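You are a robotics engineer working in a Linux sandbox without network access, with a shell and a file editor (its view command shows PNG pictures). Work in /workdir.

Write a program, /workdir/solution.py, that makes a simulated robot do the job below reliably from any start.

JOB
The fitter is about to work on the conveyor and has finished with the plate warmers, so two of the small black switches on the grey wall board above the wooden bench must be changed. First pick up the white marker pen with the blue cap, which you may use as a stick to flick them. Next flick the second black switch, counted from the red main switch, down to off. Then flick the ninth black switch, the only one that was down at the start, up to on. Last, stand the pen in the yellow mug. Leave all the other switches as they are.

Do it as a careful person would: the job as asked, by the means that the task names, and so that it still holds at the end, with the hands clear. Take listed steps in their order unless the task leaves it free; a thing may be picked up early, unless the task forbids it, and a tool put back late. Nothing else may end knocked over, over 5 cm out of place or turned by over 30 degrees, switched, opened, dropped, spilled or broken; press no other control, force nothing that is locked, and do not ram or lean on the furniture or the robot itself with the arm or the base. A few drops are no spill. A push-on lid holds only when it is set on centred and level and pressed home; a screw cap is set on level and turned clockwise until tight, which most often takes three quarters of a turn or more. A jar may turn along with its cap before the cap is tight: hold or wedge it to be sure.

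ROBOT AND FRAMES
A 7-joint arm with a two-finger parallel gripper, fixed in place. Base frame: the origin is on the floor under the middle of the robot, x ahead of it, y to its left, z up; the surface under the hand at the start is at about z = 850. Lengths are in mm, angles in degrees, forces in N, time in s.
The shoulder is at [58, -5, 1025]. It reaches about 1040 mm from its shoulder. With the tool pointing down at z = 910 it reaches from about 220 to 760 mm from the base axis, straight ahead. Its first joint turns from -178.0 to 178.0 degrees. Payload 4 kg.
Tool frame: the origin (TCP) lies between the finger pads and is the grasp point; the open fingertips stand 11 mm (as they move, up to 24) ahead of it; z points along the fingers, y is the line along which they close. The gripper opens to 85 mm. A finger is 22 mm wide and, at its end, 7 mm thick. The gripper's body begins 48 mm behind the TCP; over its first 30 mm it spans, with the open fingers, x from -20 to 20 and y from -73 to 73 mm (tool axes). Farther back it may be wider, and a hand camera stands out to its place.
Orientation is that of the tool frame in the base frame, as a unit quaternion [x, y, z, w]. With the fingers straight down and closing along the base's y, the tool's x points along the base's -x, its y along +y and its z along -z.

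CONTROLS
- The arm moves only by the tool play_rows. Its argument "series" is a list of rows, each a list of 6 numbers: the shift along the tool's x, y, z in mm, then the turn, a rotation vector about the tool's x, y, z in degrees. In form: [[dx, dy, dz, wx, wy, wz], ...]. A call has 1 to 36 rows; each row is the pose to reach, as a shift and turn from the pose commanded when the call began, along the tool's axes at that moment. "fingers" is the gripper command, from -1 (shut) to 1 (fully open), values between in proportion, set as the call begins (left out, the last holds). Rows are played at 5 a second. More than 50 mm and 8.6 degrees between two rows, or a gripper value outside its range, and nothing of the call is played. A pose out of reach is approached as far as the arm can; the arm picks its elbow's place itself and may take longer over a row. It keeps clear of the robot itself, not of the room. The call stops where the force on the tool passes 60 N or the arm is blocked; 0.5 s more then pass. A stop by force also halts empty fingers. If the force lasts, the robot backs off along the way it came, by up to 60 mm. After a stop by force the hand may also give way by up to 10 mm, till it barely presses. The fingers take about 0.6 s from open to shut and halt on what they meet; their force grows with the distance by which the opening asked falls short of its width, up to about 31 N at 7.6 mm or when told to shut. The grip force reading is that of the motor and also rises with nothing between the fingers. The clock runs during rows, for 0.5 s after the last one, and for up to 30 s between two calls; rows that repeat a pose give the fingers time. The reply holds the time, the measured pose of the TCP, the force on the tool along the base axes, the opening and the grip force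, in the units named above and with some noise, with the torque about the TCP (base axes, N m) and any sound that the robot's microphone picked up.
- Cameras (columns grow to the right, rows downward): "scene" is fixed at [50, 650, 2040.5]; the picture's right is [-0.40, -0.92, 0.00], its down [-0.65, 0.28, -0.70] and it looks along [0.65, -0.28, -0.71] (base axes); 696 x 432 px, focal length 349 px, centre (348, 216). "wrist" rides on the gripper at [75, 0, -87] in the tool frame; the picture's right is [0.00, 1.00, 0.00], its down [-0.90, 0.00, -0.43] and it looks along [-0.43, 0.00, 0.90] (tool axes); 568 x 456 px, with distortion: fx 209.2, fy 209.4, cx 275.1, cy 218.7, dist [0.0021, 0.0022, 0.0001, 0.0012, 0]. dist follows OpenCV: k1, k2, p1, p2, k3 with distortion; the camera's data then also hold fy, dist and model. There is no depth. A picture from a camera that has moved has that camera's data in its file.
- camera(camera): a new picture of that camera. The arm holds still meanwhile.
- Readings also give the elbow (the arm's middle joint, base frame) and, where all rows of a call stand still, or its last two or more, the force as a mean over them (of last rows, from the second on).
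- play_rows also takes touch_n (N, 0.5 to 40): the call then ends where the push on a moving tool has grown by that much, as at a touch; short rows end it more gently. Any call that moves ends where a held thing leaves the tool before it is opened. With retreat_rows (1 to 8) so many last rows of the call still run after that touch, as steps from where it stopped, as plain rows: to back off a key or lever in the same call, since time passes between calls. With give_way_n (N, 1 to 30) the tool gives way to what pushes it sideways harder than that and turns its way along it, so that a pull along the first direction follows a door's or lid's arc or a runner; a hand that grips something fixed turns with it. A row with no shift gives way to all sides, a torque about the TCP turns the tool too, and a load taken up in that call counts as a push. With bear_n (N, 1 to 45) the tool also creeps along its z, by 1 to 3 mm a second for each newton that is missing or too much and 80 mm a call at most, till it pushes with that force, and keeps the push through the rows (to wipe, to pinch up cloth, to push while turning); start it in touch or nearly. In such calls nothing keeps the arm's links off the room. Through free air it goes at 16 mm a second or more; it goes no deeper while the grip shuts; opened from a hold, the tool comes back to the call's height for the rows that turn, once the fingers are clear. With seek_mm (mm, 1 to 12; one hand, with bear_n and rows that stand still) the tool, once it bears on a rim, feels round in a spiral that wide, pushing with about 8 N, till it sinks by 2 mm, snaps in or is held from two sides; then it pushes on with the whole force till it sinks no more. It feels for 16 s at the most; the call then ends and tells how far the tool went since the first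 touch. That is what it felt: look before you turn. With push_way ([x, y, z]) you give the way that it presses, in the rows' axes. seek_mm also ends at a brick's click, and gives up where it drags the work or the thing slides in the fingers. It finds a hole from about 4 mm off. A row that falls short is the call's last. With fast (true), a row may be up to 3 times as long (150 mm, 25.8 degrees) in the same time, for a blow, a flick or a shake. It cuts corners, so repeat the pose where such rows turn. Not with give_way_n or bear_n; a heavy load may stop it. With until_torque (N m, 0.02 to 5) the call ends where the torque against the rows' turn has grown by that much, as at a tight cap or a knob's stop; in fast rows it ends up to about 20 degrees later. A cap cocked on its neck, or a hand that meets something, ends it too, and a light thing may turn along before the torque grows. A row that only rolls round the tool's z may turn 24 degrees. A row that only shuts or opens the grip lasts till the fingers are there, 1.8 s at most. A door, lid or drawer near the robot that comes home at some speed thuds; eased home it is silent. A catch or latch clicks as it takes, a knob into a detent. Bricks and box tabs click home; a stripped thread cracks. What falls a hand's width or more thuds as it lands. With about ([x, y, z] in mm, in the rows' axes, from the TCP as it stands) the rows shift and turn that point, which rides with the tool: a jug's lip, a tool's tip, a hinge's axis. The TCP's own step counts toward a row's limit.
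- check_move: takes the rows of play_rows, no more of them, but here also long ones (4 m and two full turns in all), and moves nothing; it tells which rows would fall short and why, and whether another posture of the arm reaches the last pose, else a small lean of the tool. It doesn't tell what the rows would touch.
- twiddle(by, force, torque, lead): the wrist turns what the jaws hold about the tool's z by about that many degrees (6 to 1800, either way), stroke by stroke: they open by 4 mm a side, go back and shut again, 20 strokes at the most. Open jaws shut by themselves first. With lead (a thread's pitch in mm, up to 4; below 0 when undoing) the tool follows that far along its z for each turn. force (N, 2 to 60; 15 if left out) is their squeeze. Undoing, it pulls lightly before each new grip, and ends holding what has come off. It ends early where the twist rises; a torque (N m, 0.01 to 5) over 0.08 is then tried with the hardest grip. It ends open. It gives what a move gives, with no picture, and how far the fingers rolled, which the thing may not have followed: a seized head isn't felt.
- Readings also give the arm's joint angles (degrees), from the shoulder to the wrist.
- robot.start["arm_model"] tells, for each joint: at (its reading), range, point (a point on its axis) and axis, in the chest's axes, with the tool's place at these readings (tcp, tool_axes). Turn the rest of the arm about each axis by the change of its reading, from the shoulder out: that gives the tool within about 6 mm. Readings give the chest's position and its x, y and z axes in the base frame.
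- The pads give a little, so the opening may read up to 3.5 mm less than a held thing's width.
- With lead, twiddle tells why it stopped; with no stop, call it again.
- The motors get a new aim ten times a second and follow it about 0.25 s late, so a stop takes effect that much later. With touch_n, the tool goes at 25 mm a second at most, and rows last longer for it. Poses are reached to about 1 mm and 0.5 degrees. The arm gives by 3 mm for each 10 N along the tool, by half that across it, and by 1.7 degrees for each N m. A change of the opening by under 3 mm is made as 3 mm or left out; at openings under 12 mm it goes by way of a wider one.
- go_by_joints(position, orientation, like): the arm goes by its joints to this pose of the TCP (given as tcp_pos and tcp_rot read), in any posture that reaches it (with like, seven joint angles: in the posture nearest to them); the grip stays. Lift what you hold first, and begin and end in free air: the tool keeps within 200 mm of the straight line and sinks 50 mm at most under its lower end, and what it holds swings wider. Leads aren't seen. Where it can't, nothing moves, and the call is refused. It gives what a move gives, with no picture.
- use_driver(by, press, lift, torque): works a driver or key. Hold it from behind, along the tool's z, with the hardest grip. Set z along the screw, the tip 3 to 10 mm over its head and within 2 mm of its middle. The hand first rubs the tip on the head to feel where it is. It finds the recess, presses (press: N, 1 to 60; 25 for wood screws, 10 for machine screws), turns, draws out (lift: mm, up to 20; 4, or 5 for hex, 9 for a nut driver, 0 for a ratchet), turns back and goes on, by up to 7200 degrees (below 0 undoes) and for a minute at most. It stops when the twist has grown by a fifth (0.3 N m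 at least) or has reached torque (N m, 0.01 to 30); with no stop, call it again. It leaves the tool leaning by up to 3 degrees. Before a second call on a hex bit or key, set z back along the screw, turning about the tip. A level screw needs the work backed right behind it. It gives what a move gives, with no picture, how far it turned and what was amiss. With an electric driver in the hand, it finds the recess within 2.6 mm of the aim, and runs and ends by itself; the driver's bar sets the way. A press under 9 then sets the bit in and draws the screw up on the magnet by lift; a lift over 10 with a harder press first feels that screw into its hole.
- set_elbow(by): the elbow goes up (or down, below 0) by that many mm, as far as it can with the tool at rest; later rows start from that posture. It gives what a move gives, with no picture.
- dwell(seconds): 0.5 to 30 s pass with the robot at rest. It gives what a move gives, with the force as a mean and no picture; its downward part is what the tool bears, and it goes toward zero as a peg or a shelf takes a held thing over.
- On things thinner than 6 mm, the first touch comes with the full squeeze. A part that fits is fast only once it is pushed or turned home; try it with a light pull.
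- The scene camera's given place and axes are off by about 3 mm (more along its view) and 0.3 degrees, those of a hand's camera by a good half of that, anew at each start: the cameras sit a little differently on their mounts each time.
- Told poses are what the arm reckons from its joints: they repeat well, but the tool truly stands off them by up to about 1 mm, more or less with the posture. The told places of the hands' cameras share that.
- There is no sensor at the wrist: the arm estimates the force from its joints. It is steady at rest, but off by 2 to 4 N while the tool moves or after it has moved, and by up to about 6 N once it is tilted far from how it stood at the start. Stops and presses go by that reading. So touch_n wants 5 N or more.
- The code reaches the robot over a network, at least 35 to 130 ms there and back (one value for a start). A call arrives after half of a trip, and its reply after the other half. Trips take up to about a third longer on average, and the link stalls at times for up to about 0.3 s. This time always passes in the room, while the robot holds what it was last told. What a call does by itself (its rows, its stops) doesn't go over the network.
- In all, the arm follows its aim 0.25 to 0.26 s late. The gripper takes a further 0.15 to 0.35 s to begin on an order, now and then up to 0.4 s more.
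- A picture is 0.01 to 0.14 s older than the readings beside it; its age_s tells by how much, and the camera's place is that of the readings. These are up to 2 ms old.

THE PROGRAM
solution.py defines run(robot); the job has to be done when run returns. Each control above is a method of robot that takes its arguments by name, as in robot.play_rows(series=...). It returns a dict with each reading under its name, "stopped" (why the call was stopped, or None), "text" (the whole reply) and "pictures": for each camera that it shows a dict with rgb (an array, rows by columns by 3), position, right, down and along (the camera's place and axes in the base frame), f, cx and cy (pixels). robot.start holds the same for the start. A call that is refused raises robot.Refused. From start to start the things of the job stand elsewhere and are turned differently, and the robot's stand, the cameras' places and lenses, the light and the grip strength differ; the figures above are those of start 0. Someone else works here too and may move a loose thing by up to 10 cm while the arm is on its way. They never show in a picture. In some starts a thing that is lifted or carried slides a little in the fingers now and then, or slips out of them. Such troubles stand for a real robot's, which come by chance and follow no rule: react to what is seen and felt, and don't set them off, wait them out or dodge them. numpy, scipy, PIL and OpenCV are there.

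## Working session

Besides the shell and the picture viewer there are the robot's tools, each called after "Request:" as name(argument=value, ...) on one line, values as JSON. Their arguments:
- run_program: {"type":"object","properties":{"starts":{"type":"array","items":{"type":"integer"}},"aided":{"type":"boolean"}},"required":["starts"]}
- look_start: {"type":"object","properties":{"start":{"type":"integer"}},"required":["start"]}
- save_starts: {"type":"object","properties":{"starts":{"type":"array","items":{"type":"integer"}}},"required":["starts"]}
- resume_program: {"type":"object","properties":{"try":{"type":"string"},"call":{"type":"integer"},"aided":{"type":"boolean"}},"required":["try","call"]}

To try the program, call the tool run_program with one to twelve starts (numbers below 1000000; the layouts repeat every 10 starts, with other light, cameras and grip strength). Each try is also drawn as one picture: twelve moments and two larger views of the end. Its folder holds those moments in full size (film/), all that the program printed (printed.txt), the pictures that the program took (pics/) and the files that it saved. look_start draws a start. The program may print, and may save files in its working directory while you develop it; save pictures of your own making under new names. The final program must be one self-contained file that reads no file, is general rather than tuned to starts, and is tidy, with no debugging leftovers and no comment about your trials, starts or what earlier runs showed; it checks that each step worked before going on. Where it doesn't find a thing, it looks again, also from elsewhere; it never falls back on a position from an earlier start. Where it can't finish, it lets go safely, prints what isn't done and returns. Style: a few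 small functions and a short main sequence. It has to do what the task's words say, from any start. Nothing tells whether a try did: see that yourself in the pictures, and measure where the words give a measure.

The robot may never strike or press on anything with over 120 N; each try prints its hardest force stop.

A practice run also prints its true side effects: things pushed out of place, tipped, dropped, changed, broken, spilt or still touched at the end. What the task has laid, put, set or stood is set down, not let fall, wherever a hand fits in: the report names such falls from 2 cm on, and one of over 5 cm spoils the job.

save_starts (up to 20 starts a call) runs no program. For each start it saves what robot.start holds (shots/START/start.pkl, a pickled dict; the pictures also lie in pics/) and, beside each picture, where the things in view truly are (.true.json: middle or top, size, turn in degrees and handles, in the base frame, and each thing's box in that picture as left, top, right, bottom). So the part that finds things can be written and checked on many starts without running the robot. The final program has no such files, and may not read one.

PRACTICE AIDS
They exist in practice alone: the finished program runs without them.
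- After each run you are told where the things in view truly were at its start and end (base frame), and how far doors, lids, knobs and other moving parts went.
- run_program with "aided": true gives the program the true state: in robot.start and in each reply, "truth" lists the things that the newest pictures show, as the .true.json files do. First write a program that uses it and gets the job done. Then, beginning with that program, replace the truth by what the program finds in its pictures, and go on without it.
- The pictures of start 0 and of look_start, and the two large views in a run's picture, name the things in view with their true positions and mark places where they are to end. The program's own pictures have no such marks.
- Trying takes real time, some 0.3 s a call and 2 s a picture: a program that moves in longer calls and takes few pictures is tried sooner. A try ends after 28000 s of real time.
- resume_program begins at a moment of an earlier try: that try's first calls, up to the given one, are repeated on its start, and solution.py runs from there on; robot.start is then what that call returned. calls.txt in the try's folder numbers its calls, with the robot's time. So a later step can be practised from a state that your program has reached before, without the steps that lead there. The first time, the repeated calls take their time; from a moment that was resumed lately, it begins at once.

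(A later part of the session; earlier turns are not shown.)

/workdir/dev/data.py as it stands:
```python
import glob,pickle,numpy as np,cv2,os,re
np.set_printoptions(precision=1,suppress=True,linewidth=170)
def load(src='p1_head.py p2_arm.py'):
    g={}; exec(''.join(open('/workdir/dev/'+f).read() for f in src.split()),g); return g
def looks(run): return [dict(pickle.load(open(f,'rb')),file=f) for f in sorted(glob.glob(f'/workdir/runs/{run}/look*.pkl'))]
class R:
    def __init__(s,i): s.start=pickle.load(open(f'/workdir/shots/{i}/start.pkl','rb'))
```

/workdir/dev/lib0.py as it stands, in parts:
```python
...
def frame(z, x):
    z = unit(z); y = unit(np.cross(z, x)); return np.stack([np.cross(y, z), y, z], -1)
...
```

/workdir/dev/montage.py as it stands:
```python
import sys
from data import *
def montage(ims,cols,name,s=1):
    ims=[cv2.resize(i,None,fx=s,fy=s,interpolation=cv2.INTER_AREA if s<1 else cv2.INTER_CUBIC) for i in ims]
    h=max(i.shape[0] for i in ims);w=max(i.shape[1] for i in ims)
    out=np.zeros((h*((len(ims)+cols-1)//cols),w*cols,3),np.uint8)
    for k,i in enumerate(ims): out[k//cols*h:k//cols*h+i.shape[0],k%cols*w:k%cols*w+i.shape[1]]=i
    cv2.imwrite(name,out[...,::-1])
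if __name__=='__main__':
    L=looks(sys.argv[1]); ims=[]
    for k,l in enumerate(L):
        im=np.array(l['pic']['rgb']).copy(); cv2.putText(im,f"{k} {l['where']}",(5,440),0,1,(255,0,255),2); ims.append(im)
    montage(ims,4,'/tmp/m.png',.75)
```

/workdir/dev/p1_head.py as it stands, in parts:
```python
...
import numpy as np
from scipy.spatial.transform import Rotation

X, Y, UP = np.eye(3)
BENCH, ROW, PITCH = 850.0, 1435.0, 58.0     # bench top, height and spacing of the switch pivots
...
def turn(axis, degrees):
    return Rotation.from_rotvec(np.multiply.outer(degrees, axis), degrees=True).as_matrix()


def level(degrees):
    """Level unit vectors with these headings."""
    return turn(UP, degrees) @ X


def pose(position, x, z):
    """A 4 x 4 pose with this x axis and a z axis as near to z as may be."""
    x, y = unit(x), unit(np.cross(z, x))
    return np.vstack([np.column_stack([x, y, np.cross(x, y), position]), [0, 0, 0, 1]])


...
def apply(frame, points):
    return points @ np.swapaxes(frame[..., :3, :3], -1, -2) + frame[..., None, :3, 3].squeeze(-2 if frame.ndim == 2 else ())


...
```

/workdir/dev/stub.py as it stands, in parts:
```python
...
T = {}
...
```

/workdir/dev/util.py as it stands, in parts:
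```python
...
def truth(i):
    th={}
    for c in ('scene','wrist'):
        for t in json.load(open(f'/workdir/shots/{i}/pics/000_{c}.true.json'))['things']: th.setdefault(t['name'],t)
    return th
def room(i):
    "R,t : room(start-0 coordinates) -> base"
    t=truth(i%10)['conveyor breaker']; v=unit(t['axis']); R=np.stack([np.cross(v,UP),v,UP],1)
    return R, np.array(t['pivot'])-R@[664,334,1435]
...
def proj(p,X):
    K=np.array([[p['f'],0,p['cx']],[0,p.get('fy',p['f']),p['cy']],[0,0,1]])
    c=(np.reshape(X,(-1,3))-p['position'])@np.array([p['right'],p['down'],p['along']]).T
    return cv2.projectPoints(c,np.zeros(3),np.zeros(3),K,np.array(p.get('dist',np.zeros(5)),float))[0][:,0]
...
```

```bash
cd /workdir/dev; python3 -c "
from montage import *
montage([R(i).start['pictures']['scene']['rgb'] for i in range(12,60)],6,'/tmp/s.png',.45)
montage([R(i).start['pictures']['wrist']['rgb'][:330] for i in range(12,60)],6,'/tmp/w.png',.55)
import util
for i in range(60):
    t=util.truth(i); s=R(i).start
    if i%10 in (0,4): print(i,t.get('conveyor breaker',{}).get('pivot'),t['marker pen']['centre'] if 'marker pen' in t else None,t['mug']['centre'] if 'mug' in t else None,s['tcp_pos'],s['chest position'],s['pictures']['scene']['position'].round())
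"
```

```text
0 [664.0, 334.0, 1435.0] [436.0, -65.0, 859.0] [382.0, 186.0, 896.0] [490.0, 83.0, 1129.4] [-0.1, -0.1, 1024.9] [  50.  650. 2040.]
4 [664.0, 434.0, 1435.0] [428.0, 183.0, 859.0] [443.0, 311.0, 896.0] [372.7, -30.6, 1129.3] [-0.0, 0.1, 1024.7] [ 400.  650. 2040.]
10 [664.0, 334.0, 1435.0] [436.0, -65.0, 859.0] [382.0, 186.0, 896.0] [489.6, 83.0, 1129.4] [-0.0, -0.0, 1024.6] [  50.  500. 1880.]
14 [664.0, 434.0, 1435.0] [428.0, 183.0, 859.0] [443.0, 311.0, 896.0] [373.0, -31.3, 1129.6] [0.1, 0.1, 1024.7] [  50.  650. 1880.]
20 [664.0, 334.0, 1435.0] [436.0, -65.0, 859.0] [382.0, 186.0, 896.0] [490.2, 83.0, 1129.7] [-0.2, 0.0, 1024.9] [  50.  500. 2040.]
24 [664.0, 434.0, 1435.0] [428.0, 183.0, 859.0] [443.0, 311.0, 896.0] [372.5, -30.9, 1129.2] [-0.0, 0.0, 1024.9] [  50.  650. 1880.]
30 [664.0, 334.0, 1435.0] [436.0, -65.0, 859.0] [382.0, 186.0, 896.0] [489.9, 82.6, 1129.6] [-0.0, 0.0, 1024.7] [ 400. -500. 1880.]
34 [664.0, 434.0, 1435.0] [428.0, 183.0, 859.0] [443.0, 311.0, 896.0] [372.7, -31.3, 1129.5] [0.1, -0.0, 1024.8] [ 220.  500. 2040.]
40 [664.0, 334.0, 1435.0] [436.0, -65.0, 859.0] [382.0, 186.0, 896.0] [489.9, 82.8, 1129.8] [0.1, 0.0, 1024.9] [  50.  500. 2040.]
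44 [664.0, 434.0, 1435.0] [428.0, 183.0, 859.0] [443.0, 311.0, 896.0] [372.8, -30.8, 1129.4] [0.0, 0.0, 1024.8] [  50.  650. 1880.]
50 [664.0, 334.0, 1435.0] [436.0, -65.0, 859.0] [382.0, 186.0, 896.0] [490.1, 82.7, 1129.5] [-0.0, 0.1, 1024.7] [  50.  500. 2040.]
54 [664.0, 434.0, 1435.0] [428.0, 183.0, 859.0] [443.0, 311.0, 896.0] [373.1, -31.0, 1129.1] [0.1, -0.1, 1024.8] [  50.  650. 1880.]
```

View /tmp/s.png

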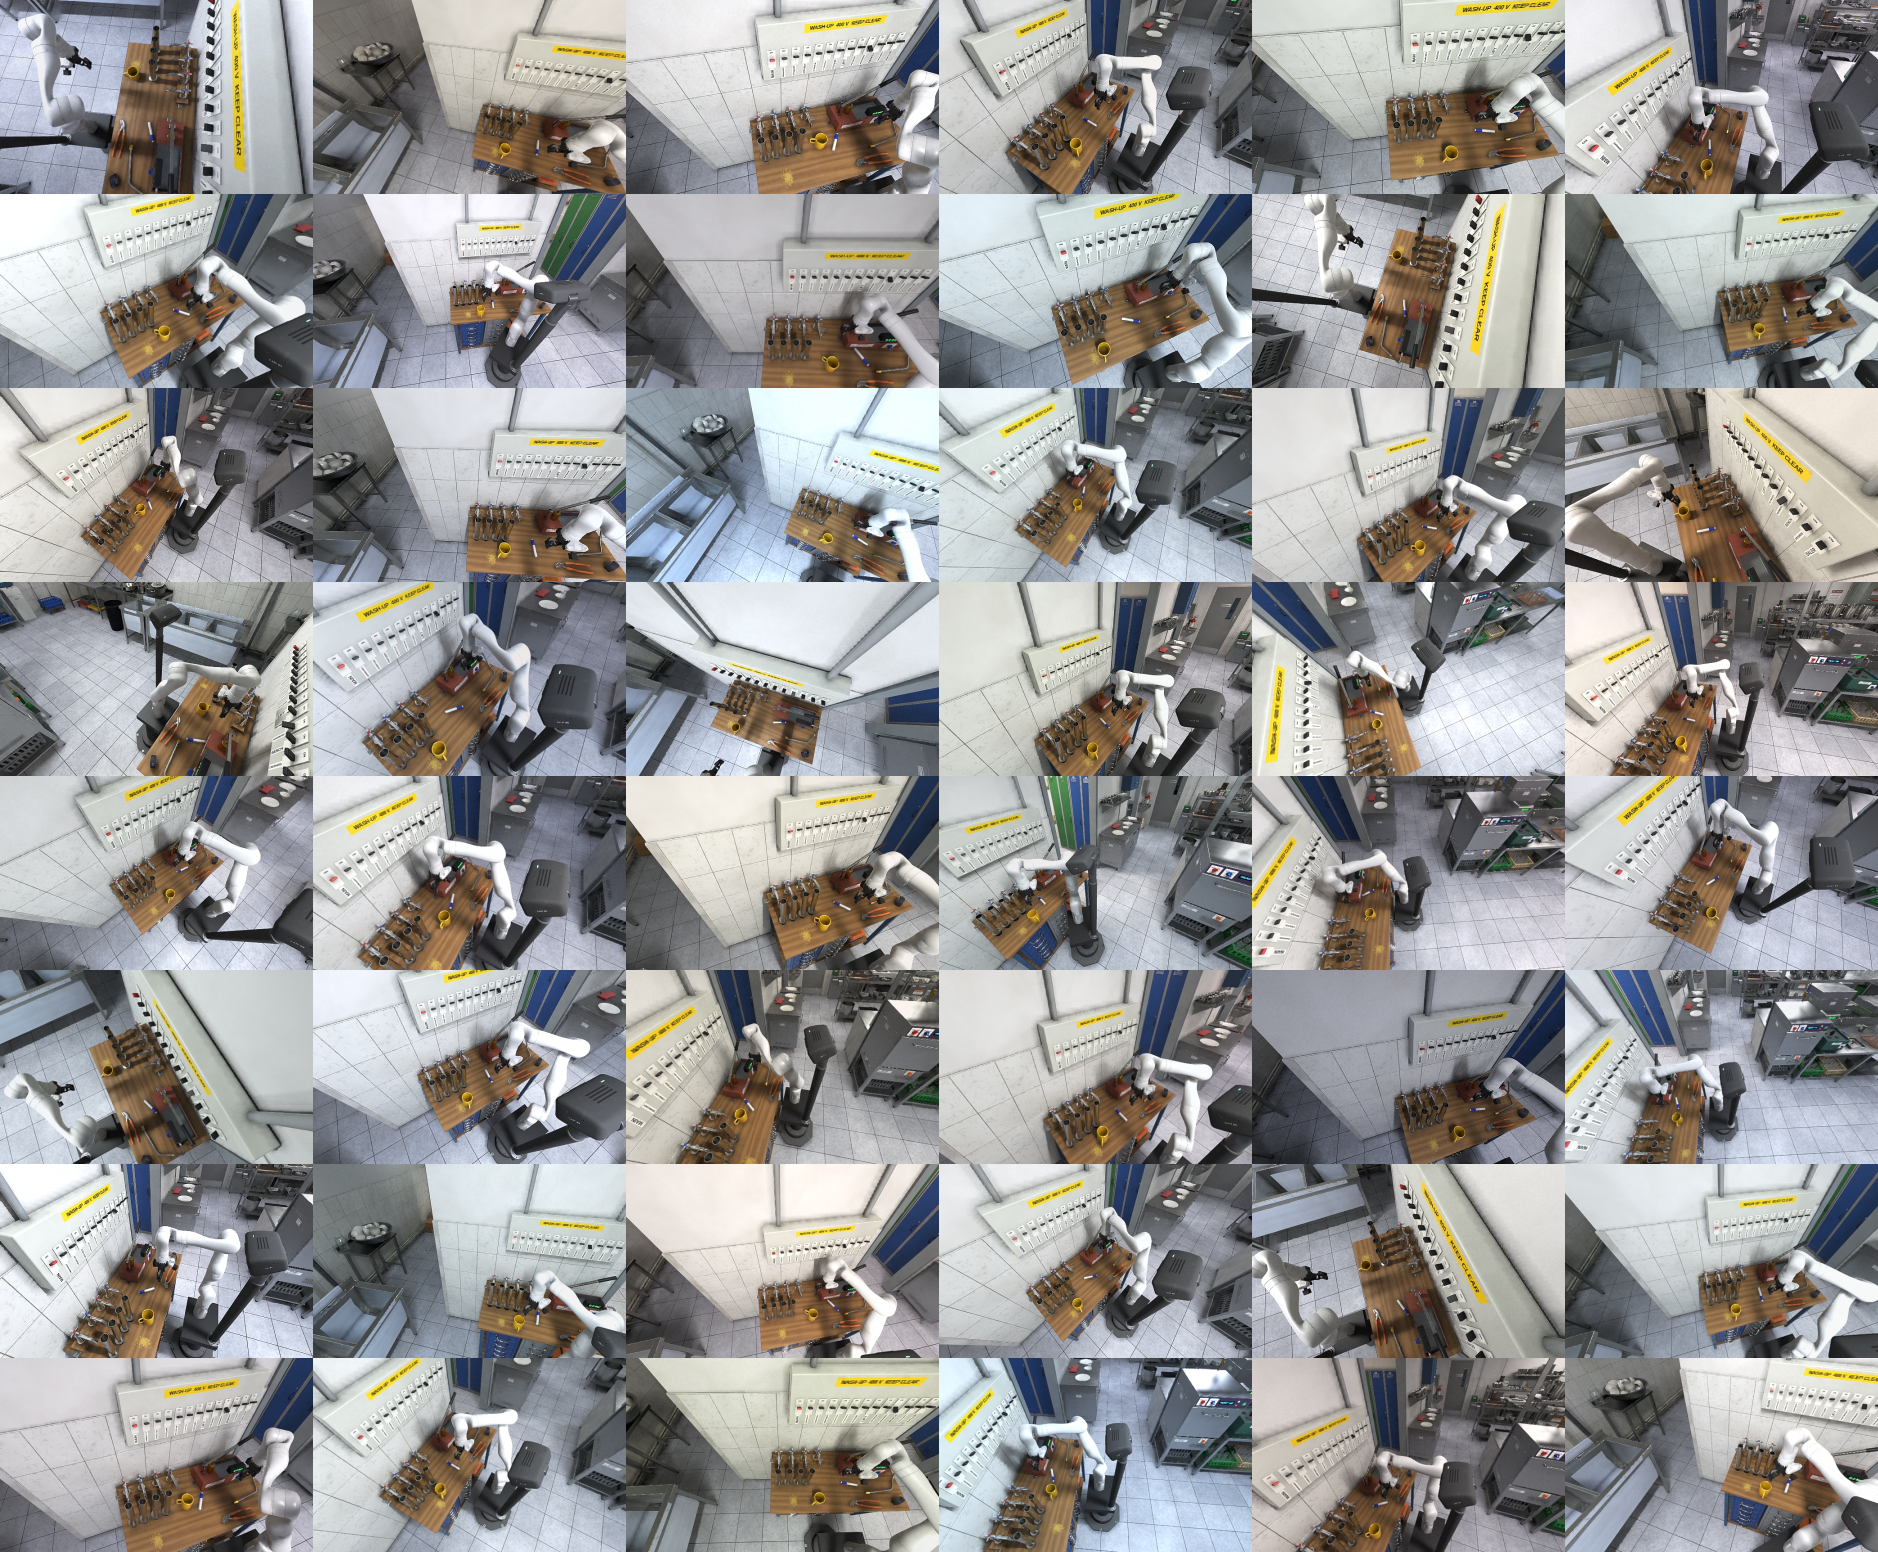

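View /tmp/w.png

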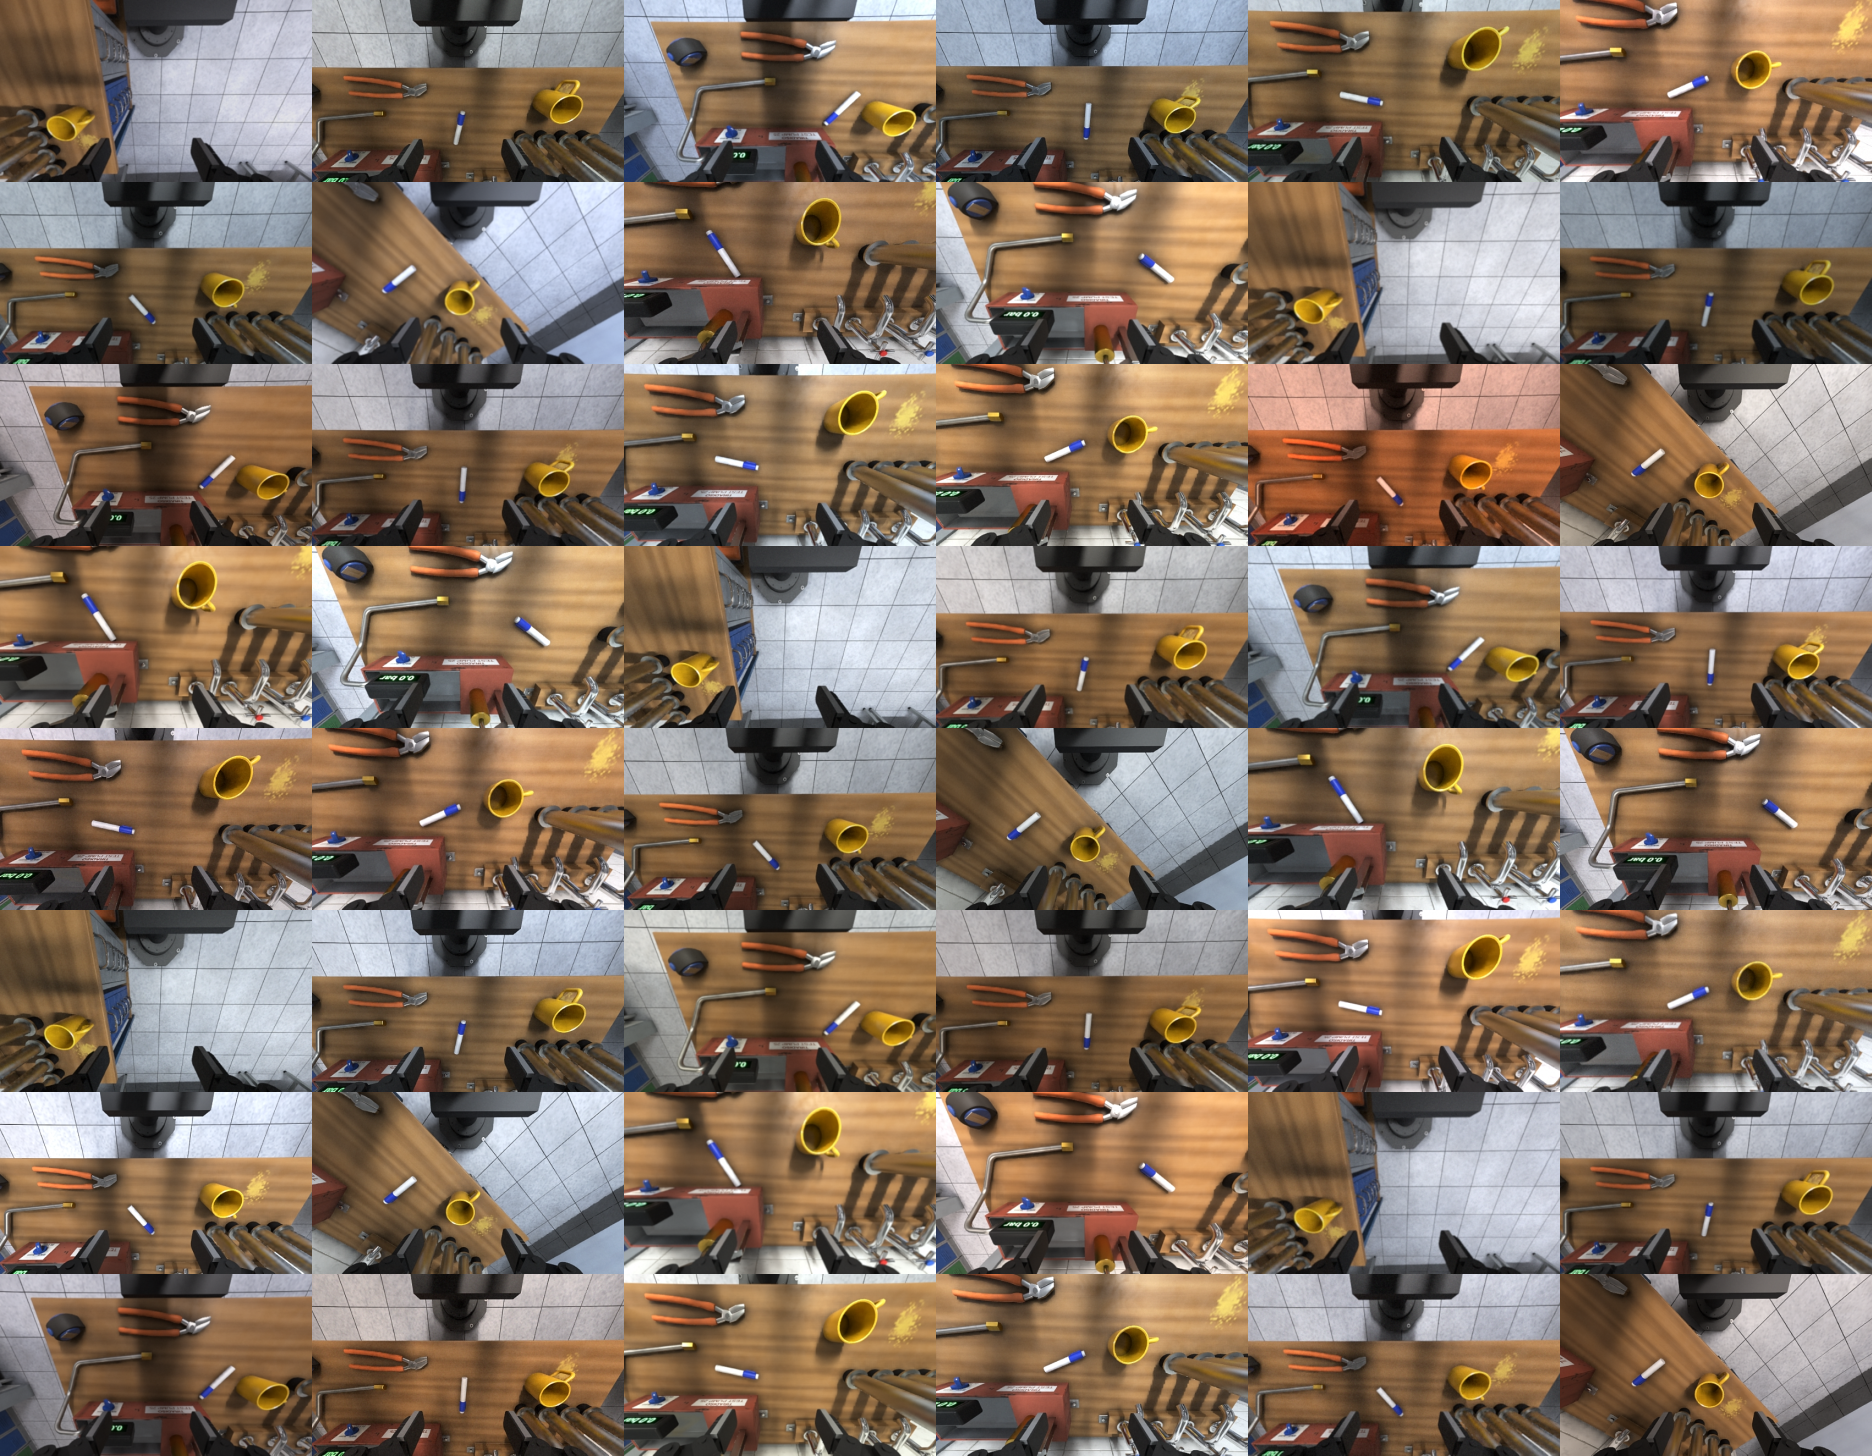

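```bash
cd /workdir/dev; cat > t_col.py <<'E'
from data import *
import util
np.set_printoptions(precision=2)
g=load(); level=g['level']
def pick(p,X):
    uv=util.proj(p,X).round().astype(int); h,w=p['rgb'].shape[:2]
    ok=(uv[:,0]>=0)&(uv[:,0]<w)&(uv[:,1]>=0)&(uv[:,1]<h)
    return np.median(p['rgb'][uv[ok,1],uv[ok,0]],0) if ok.any() else np.full(3,np.nan)
def pq(c): c=np.log(c+4.); return np.array([c[0]-c[1],c[1]-c[2]])
# is the cast constant within a start?
for run in ['008_start3','008_start5','008_start9']:
    print(run)
    for l in looks(run)[::2]:
        im=l['pic']['rgb']; print('  ',l['where'],im[330:440,100:200].reshape(-1,3).mean(0).round(),np.median(im[:230].reshape(-1,3),0),pq(np.median(im[:230].reshape(-1,3),0)))
for i in range(60):
    if i%10==2: continue
    p=R(i).start['pictures']['wrist']; t=util.truth(i%10); pen=t['marker pen']; c=np.array(pen['centre']); d=level(pen['yaw']); m=t['mug']; mc=np.array(m['centre'])-17*level(m['yaw']); mc[2]=942
    cap=pick(p,c+np.outer(np.linspace(25,55,9),d)); bar=pick(p,c+np.outer(np.linspace(-55,10,9),d)); wood=pick(p,c+70*level(np.arange(0,360,10.))-[0,0,9]); mug=pick(p,mc+37*level(np.arange(0,360,10.)))
    if i<35: print(i,'bar',bar,pq(bar),'cap',cap,pq(cap)-pq(bar),'wood',pq(wood)-pq(bar),'mug',pq(mug)-pq(bar))
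E
python3 t_col.py
```

```text
008_start3
   fine_room [32. 28. 25.] [168. 162. 157.] [0.04 0.03]
   pick_pen [59. 56. 57.] [128.  93.  64.] [0.31 0.36]
   pick_pen [51. 48. 48.] [127.  93.  63.] [0.3  0.37]
   flick [43. 40. 39.] [164. 157. 152.] [0.04 0.03]
   flick [42. 39. 39.] [178. 172. 169.] [0.03 0.02]
   flick [41. 39. 38.] [152. 148. 143.] [0.03 0.03]
   flick [33. 29. 27.] [175. 170. 165.] [0.03 0.03]
   stand_pen [69. 66. 65.] [111.  96.  86.] [0.14 0.11]
   stand_pen [69. 65. 65.] [104.  90.  83.] [0.14 0.08]
008_start5
   fine_room [41. 40. 38.] [205. 221. 226.] [-0.07 -0.02]
   pick_pen [58. 63. 69.] [103.  85.  63.] [0.18 0.28]
   pick_pen [49. 53. 58.] [104.  86.  65.] [0.18 0.27]
   flick [59. 63. 66.] [211. 226. 231.] [-0.07 -0.02]
   flick [53. 56. 59.] [216. 232. 243.] [-0.07 -0.05]
   flick [61. 66. 69.] [211. 229. 236.] [-0.08 -0.03]
   flick [39. 40. 40.] [198. 213. 220.] [-0.07 -0.03]
   stand_pen [48. 50. 49.] [102.  88.  74.] [0.14 0.17]
   stand_pen [59. 62. 59.] [103.  90.  72.] [0.13 0.21]
008_start9
   fine_room [39. 34. 27.] [191. 197. 178.] [-0.03  0.1 ]
   pick_pen [56. 57. 55.] [106.  82.  55.] [0.25 0.38]
   survey_bench [59. 61. 59.] [119.  90.  59.] [0.27 0.4 ]
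   pick_pen [47. 44. 37.] [101.  79.  56.] [0.24 0.32]
   flick [61. 62. 57.] [229. 233. 214.] [-0.02  0.08]
   flick [55. 55. 51.] [208. 212. 195.] [-0.02  0.08]
   flick [41. 38. 32.] [183. 188. 169.] [-0.03  0.1 ]
   flick [41. 39. 33.] [186. 191. 172.] [-0.03  0.1 ]
   stand_pen [46. 47. 45.] [112.  90.  61.] [0.21 0.37]
   stand_pen [64. 64. 58.] [110.  84.  57.] [0.26 0.37]
   survey_bench [56. 57. 56.] [114.  86.  55.] [0.27 0.42]
0 bar [245. 246. 255.] [-0.   -0.04] cap [ 56.  74. 211.] [-0.26 -0.98] wood [0.27 0.29] mug [0.17 1.07]
1 bar [218. 210. 210.] [0.04 0.  ] cap [ 47.  60. 149.] [-0.26 -0.87] wood [0.27 0.41] mug [nan nan]
3 bar [221. 214. 218.] [ 0.03 -0.02] cap [ 46.  62. 178.] [-0.31 -1.  ] wood [0.28 0.39] mug [0.14 0.9 ]
4 bar [241. 252. 255.] [-0.04 -0.01] cap [ 49.  70. 194.] [-0.29 -0.97] wood [0.29 0.41] mug [0.22 0.97]
5 bar [213. 231. 246.] [-0.08 -0.06] cap [ 35.  54. 171.] [-0.32 -1.04] wood [0.28 0.37] mug [0.25 0.83]
6 bar [236. 252. 255.] [-0.06 -0.01] cap [ 78. 100. 224.] [-0.17 -0.77] wood [0.3 0.4] mug [0.15 0.89]
7 bar [255. 255. 255.] [0. 0.] cap [ 76. 103. 255.] [-0.29 -0.88] wood [0.23 0.34] mug [0.1  0.78]
8 bar [187. 196. 210.] [-0.05 -0.07] cap [ 26.  43. 138.] [-0.4  -1.04] wood [0.27 0.36] mug [0.19 0.93]
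9 bar [222. 227. 220.] [-0.02  0.03] cap [ 41.  59. 157.] [-0.31 -0.97] wood [0.31 0.4 ] mug [0.2 1. ]
10 bar [205. 208. 225.] [-0.01 -0.08] cap [ 69.  86. 202.] [-0.2  -0.75] wood [0.27 0.34] mug [0.18 0.73]
11 bar [228. 239. 244.] [-0.05 -0.02] cap [ 42.  61. 168.] [-0.3  -0.95] wood [0.27 0.43] mug [nan nan]
13 bar [195. 198. 197.] [-0.01  0.  ] cap [ 44.  59. 157.] [-0.26 -0.94] wood [0.27 0.39] mug [0.26 0.88]
14 bar [254. 255. 255.] [-0.  0.] cap [ 59.  85. 247.] [-0.34 -1.04] wood [0.24 0.33] mug [0.14 0.98]
15 bar [190. 205. 224.] [-0.07 -0.09] cap [ 32.  52. 160.] [-0.37 -0.99] wood [0.26 0.39] mug [0.2  1.05]
16 bar [224. 233. 236.] [-0.04 -0.01] cap [ 75.  95. 209.] [-0.19 -0.75] wood [0.3 0.4] mug [0.12 0.86]
17 bar [254. 253. 254.] [ 0. -0.] cap [ 59.  78. 224.] [-0.27 -1.02] wood [0.3  0.34] mug [0.23 0.78]
18 bar [193. 201. 207.] [-0.04 -0.03] cap [ 32.  47. 139.] [-0.31 -1.  ] wood [0.27 0.39] mug [0.22 1.02]
19 bar [210. 217. 235.] [-0.03 -0.08] cap [ 37.  55. 176.] [-0.33 -1.04] wood [0.28 0.39] mug [0.19 0.76]
20 bar [234. 234. 241.] [ 0.   -0.03] cap [ 85.  99. 212.] [-0.15 -0.71] wood [0.28 0.35] mug [0.12 0.85]
21 bar [255. 255. 255.] [0. 0.] cap [ 52.  72. 201.] [-0.31 -0.99] wood [0.25 0.36] mug [nan nan]
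23 bar [161. 171. 179.] [-0.06 -0.04] cap [ 31.  48. 144.] [-0.34 -1.  ] wood [0.26 0.42] mug [0.2  1.02]
24 bar [238. 228. 225.] [0.04 0.01] cap [ 49.  64. 172.] [-0.29 -0.96] wood [0.3  0.42] mug [0.26 1.03]
25 bar [190. 188. 193.] [ 0.01 -0.03] cap [ 30.  44. 132.] [-0.36 -1.02] wood [0.27 0.42] mug [0.21 0.93]
26 bar [253. 255. 255.] [-0.01  0.  ] cap [ 87. 112. 253.] [-0.23 -0.8 ] wood [0.25 0.34] mug [0.07 0.84]
27 bar [255. 255. 255.] [0. 0.] cap [ 71.  94. 233.] [-0.27 -0.88] wood [0.27 0.39] mug [0.19 0.75]
28 bar [255. 203. 176.] [0.22 0.14] cap [ 47.  45. 111.] [-0.18 -0.99] wood [0.36 0.43] mug [0.22 1.01]
29 bar [243. 233. 223.] [0.04 0.04] cap [ 45.  60. 161.] [-0.31 -0.99] wood [0.31 0.42] mug [0.15 0.86]
30 bar [253. 248. 243.] [0.02 0.02] cap [ 89. 106. 224.] [-0.19 -0.75] wood [0.28 0.36] mug [0.14 0.95]
31 bar [255. 255. 255.] [0. 0.] cap [ 51.  72. 202.] [-0.32 -1.  ] wood [0.23 0.35] mug [nan nan]
33 bar [219. 215. 209.] [0.02 0.03] cap [ 43.  60. 163.] [-0.33 -0.99] wood [0.27 0.43] mug [0.28 0.52]
34 bar [250. 255. 255.] [-0.02  0.  ] cap [ 55.  79. 220.] [-0.32 -0.99] wood [0.27 0.37] mug [0.15 1.09]
```

```bash
cd /workdir/dev; python3 -c "
from montage import *
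np.set_printoptions(precision=3)
for c in ('scene','wrist'):
    P=[R(i).start['pictures'][c] for i in range(60)]
    print(c,set(p.get('model') for p in P),set(p['rgb'].shape for p in P),[min(p['f'] for p in P),max(p['f'] for p in P)],np.abs([p.get('dist',np.zeros(5)) for p in P]).max(0), list(P[0]))
g=load()
C=[]
for i in range(60):
    a=g['Arm'](R(i)); p=R(i).start['pictures']['wrist']; C.append(np.r_[a.camera,np.degrees(np.arcsin(a.aim[:3,:3].T@p['along']))[:2]])
print(np.min(C,0),np.max(C,0))
L=looks('008_start5'); print([ (k,l['where']) for k,l in enumerate(L)])
print([t for t in L[4]['truth'] if t['name'] in('marker pen','mug')])
ims=[]
for r,k in (('008_start5',3),('008_start5',4),('008_start5',5),('008_start3',4),('008_start10',5),('008_start10',10)):
    ims.append(looks(r)[k]['pic']['rgb'][0:340,195:365])
montage(ims,6,'/tmp/m.png',2)
"
```

```text
scene {None} {(432, 696, 3)} [231.6, 354.9] [0. 0. 0. 0. 0.] ['position', 'right', 'down', 'along', 'f', 'cx', 'cy', 'age_s', 'rgb']
wrist {'radial'} {(456, 568, 3)} [209.2, 209.2] [0.002 0.002 0.    0.001 0.   ] ['position', 'right', 'down', 'along', 'f', 'cx', 'cy', 'fy', 'dist', 'model', 'age_s', 'rgb']
[ 74.125  -0.324 -87.649 -25.633  -0.115] [ 74.801   0.449 -86.851 -25.366   0.162]
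[(0, 'fine_room'), (1, 'survey_bench'), (2, 'pick_pen'), (3, 'pick_pen'), (4, 'pick_pen'), (5, 'flick'), (6, 'flick'), (7, 'flick'), (8, 'flick'), (9, 'flick'), (10, 'flick'), (11, 'flick'), (12, 'flick'), (13, 'stand_pen'), (14, 'stand_pen'), (15, 'stand_pen'), (16, 'stand_pen'), (17, 'survey_bench')]
[{'name': 'marker pen', 'centre': [461.0, 35.0, 948.0], 'size': [133.0, 24.0, 21.0], 'yaw': -5.0, 'tilt': 23, 'foot_top_z': [932.0, 963.0]}, {'name': 'mug', 'centre': [417.0, 285.0, 896.0], 'size': [112.0, 78.0, 92.0], 'yaw': 137.0, 'tilt': 0, 'foot_top_z': [850.0, 942.0]}]
```

View /tmp/m.png

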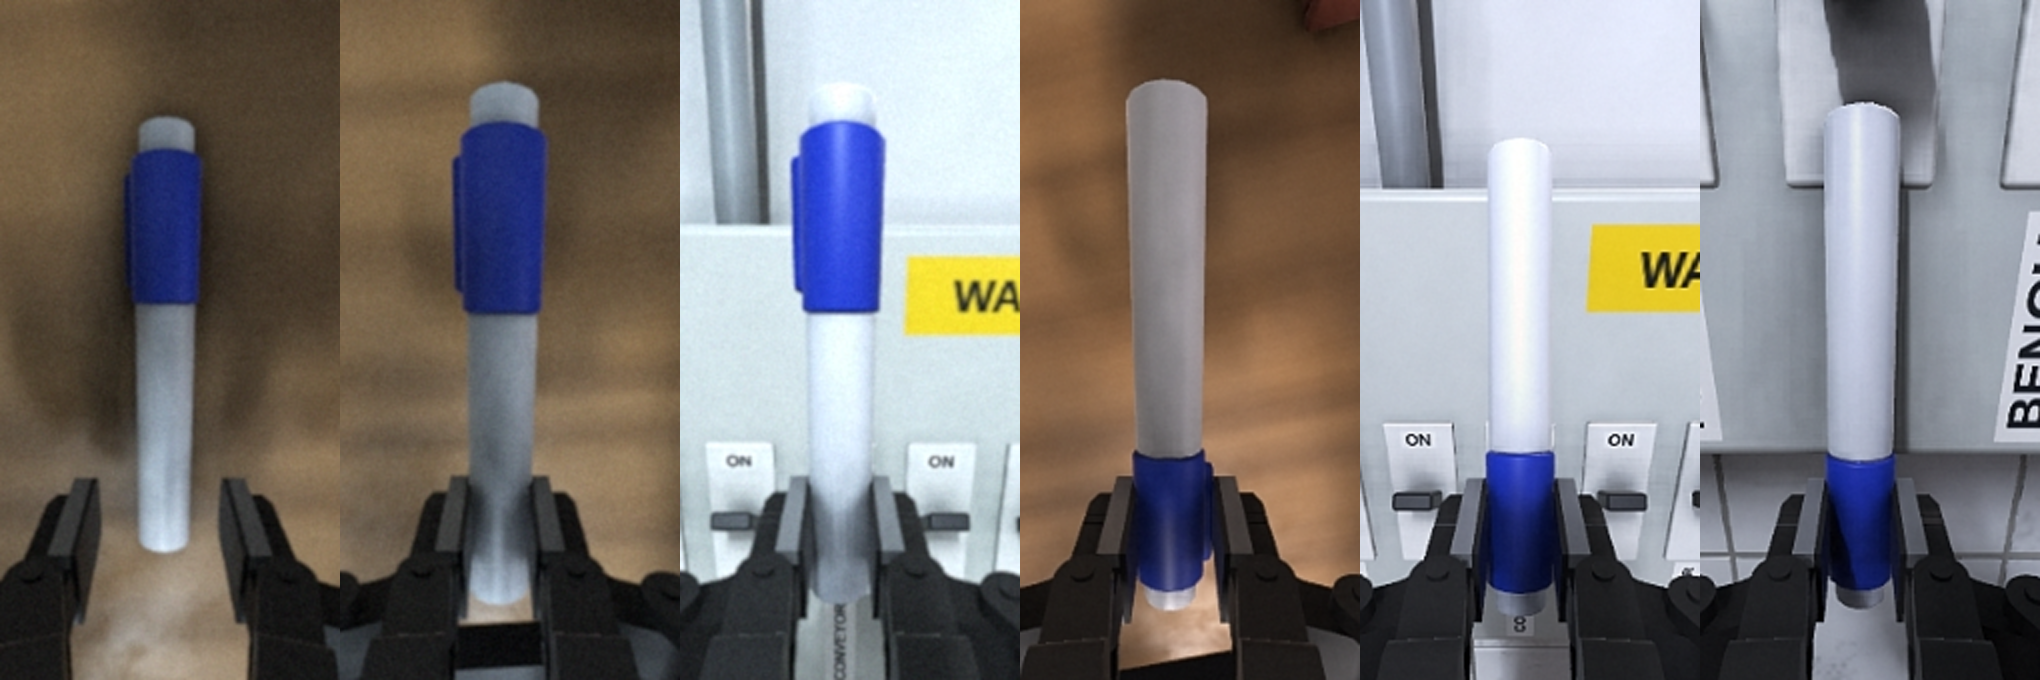

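```bash
cd /workdir/dev; cat > p3_see.py <<'E'
# ---------------------------------------------------------------- seeing

def ramp(value, low, high):
    return np.clip((value - low) / (high - low), 0, 1).astype(np.float32) * 2 - 1


def white_of(picture):
    """The colour cast of a picture that shows mostly grey things."""
    pixels = picture["rgb"].reshape(-1, 3)[::7].astype(float) + 1
    pixels = pixels[(pixels.max(1) < 250) & (pixels.min(1) > 50)]
    return np.median(pixels / pixels.mean(1, keepdims=True), axis=0)


class View:
    """A picture as maps of the colours that matter: 1 where a pixel has one, -1 where not, 0 if unknown."""

    def __init__(self, picture, white):
        self.eye = np.array(picture["position"])
        self.axes = np.array([picture[name] for name in ("right", "down", "along")])
        self.lens = np.array([[picture["f"], 0, picture["cx"]],
                              [0, picture.get("fy", picture["f"]), picture["cy"]], [0, 0, 1]])
        rgb = cv2.undistort(picture["rgb"], self.lens, np.array(picture.get("dist", np.zeros(5))))
        r, g, b = cv2.split(np.log(cv2.GaussianBlur(rgb / white, (0, 0), 0.6) + 6).astype(np.float32))
        shade = cv2.morphologyEx(g, cv2.MORPH_CLOSE, np.ones((41, 41))) - g
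        self.maps = {"blue": ramp(b - g, 0.15, 0.55), "yellow": ramp(2 * g - r - b, 0.22, 0.52),
                     "red": ramp(r - 2 * g + b, 0.1, 0.4), "wood": ramp(np.minimum(r - b, 3 * (g - b)), 0.2, 0.45),
                     "pale": np.minimum(ramp(abs(r - b), 0.5, 0.2), ramp(g, 3.9, 4.4)), "dark": ramp(shade, 0.4, 1.0)}

    def pixels(self, points):
        local = (points - self.eye) @ (self.lens @ self.axes).T
        return np.clip(local[..., :2] / np.maximum(local[..., 2:], 0.01), -2000, 2000)

    def sample(self, colour, points, blur=0.5):
        smooth = cv2.GaussianBlur(self.maps[colour], (0, 0), blur)
        return map_coordinates(smooth, np.moveaxis(self.pixels(points)[..., ::-1], -1, 0), order=1)

    def outline(self, *solids):
        """Mask of convex solids, each given by its corners."""
        mask = np.zeros(self.maps["blue"].shape, np.uint8)
        for corners in solids:
            cv2.fillConvexPoly(mask, cv2.convexHull((16 * self.pixels(corners)).astype(np.int32)), 1, shift=4)
        return mask

    def share(self, colour, *solids):
        """A colour's mean within the outline of solids, and the area of that outline."""
        mask = self.outline(*solids)
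        return cv2.mean(self.maps[colour], mask)[0], cv2.countNonZero(mask)

    def spots(self, colour, height):
        """Where the patches of a colour lie if they are at this height, largest first."""
        _, _, sizes, middles = cv2.connectedComponentsWithStats((self.maps[colour] > 0).astype(np.uint8))
        order = [1 + k for k in np.argsort(-sizes[1:, 4]) if sizes[1 + k, 4] > 10]
        rays = np.column_stack([middles[order], np.ones(len(order))]) @ np.linalg.inv(self.lens @ self.axes).T
        rays = rays[rays[:, 2] < 0]
        return self.eye + rays * (height - self.eye[2]) / rays[:, 2:]


def grid(*values):
    return np.array(list(product(*map(np.atleast_1d, values))), float)


def placed(places, points):
    """Points of a model, moved to each of these places (x, y, heading)."""
    return points @ turn(UP, places[..., 2]).swapaxes(-1, -2) + places[..., None, :] * [1, 1, 0]


def levers(numbers, up, reach=16):
    """Points on levers, in the room frame."""
    return np.array([(-reach * 0.866, -k * PITCH, ROW + reach * (0.5 if on else -0.5))
                     for k, on in np.broadcast(numbers, up)])
E
sed -i 's/^from scipy.spatial.transform import Rotation/from scipy.ndimage import map_coordinates\nfrom scipy.spatial.transform import Rotation/' p1_head.py
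cat > t_maps.py <<'E'
from montage import *
import util
g=load('p1_head.py p2_arm.py p3_see.py'); globals().update({k:v for k,v in g.items() if not k.startswith('__') and k!='R'})
def show(v):
    m=v.maps; im=np.zeros(m['blue'].shape+(3,))
    for k,c in (('pale',(110,110,110)),('wood',(120,70,20)),('dark',(0,160,0)),('red',(255,0,0)),('yellow',(255,255,0)),('blue',(0,80,255))):
        a=(m[k][...,None]+1)/2; im=im*(1-a)+a*np.array(c)
    return im.astype(np.uint8)
def room_true(i):
    Rr,t=util.room(i); return pose(Rr@[664,450,0]+t,Rr[:,0],UP)
if __name__=='__main__':
    ims=[]
    for i in (9,30,32,46,20,19):
        p=R(i).start['pictures']['scene']; v=View(p,white_of(p)); im=show(v)
        c=apply(room_true(i),np.array([(-464,-890,850),(86,-890,850),(86,270,850),(-464,270,850.)]))
        cv2.polylines(im,[v.pixels(c).astype(np.int32)],True,(255,0,255)); ims.append(im)
    for r,ks in (('008_start5',(0,1,3)),('008_start9',(0,1,2))):
        L=looks(r); w=white_of(L[0]['pic'])
        ims+=[show(View(L[k]['pic'],w)) for k in ks]
    montage(ims,3,'/tmp/m.png',.85)
E
python3 t_maps.py
```

```text
(no output)
```

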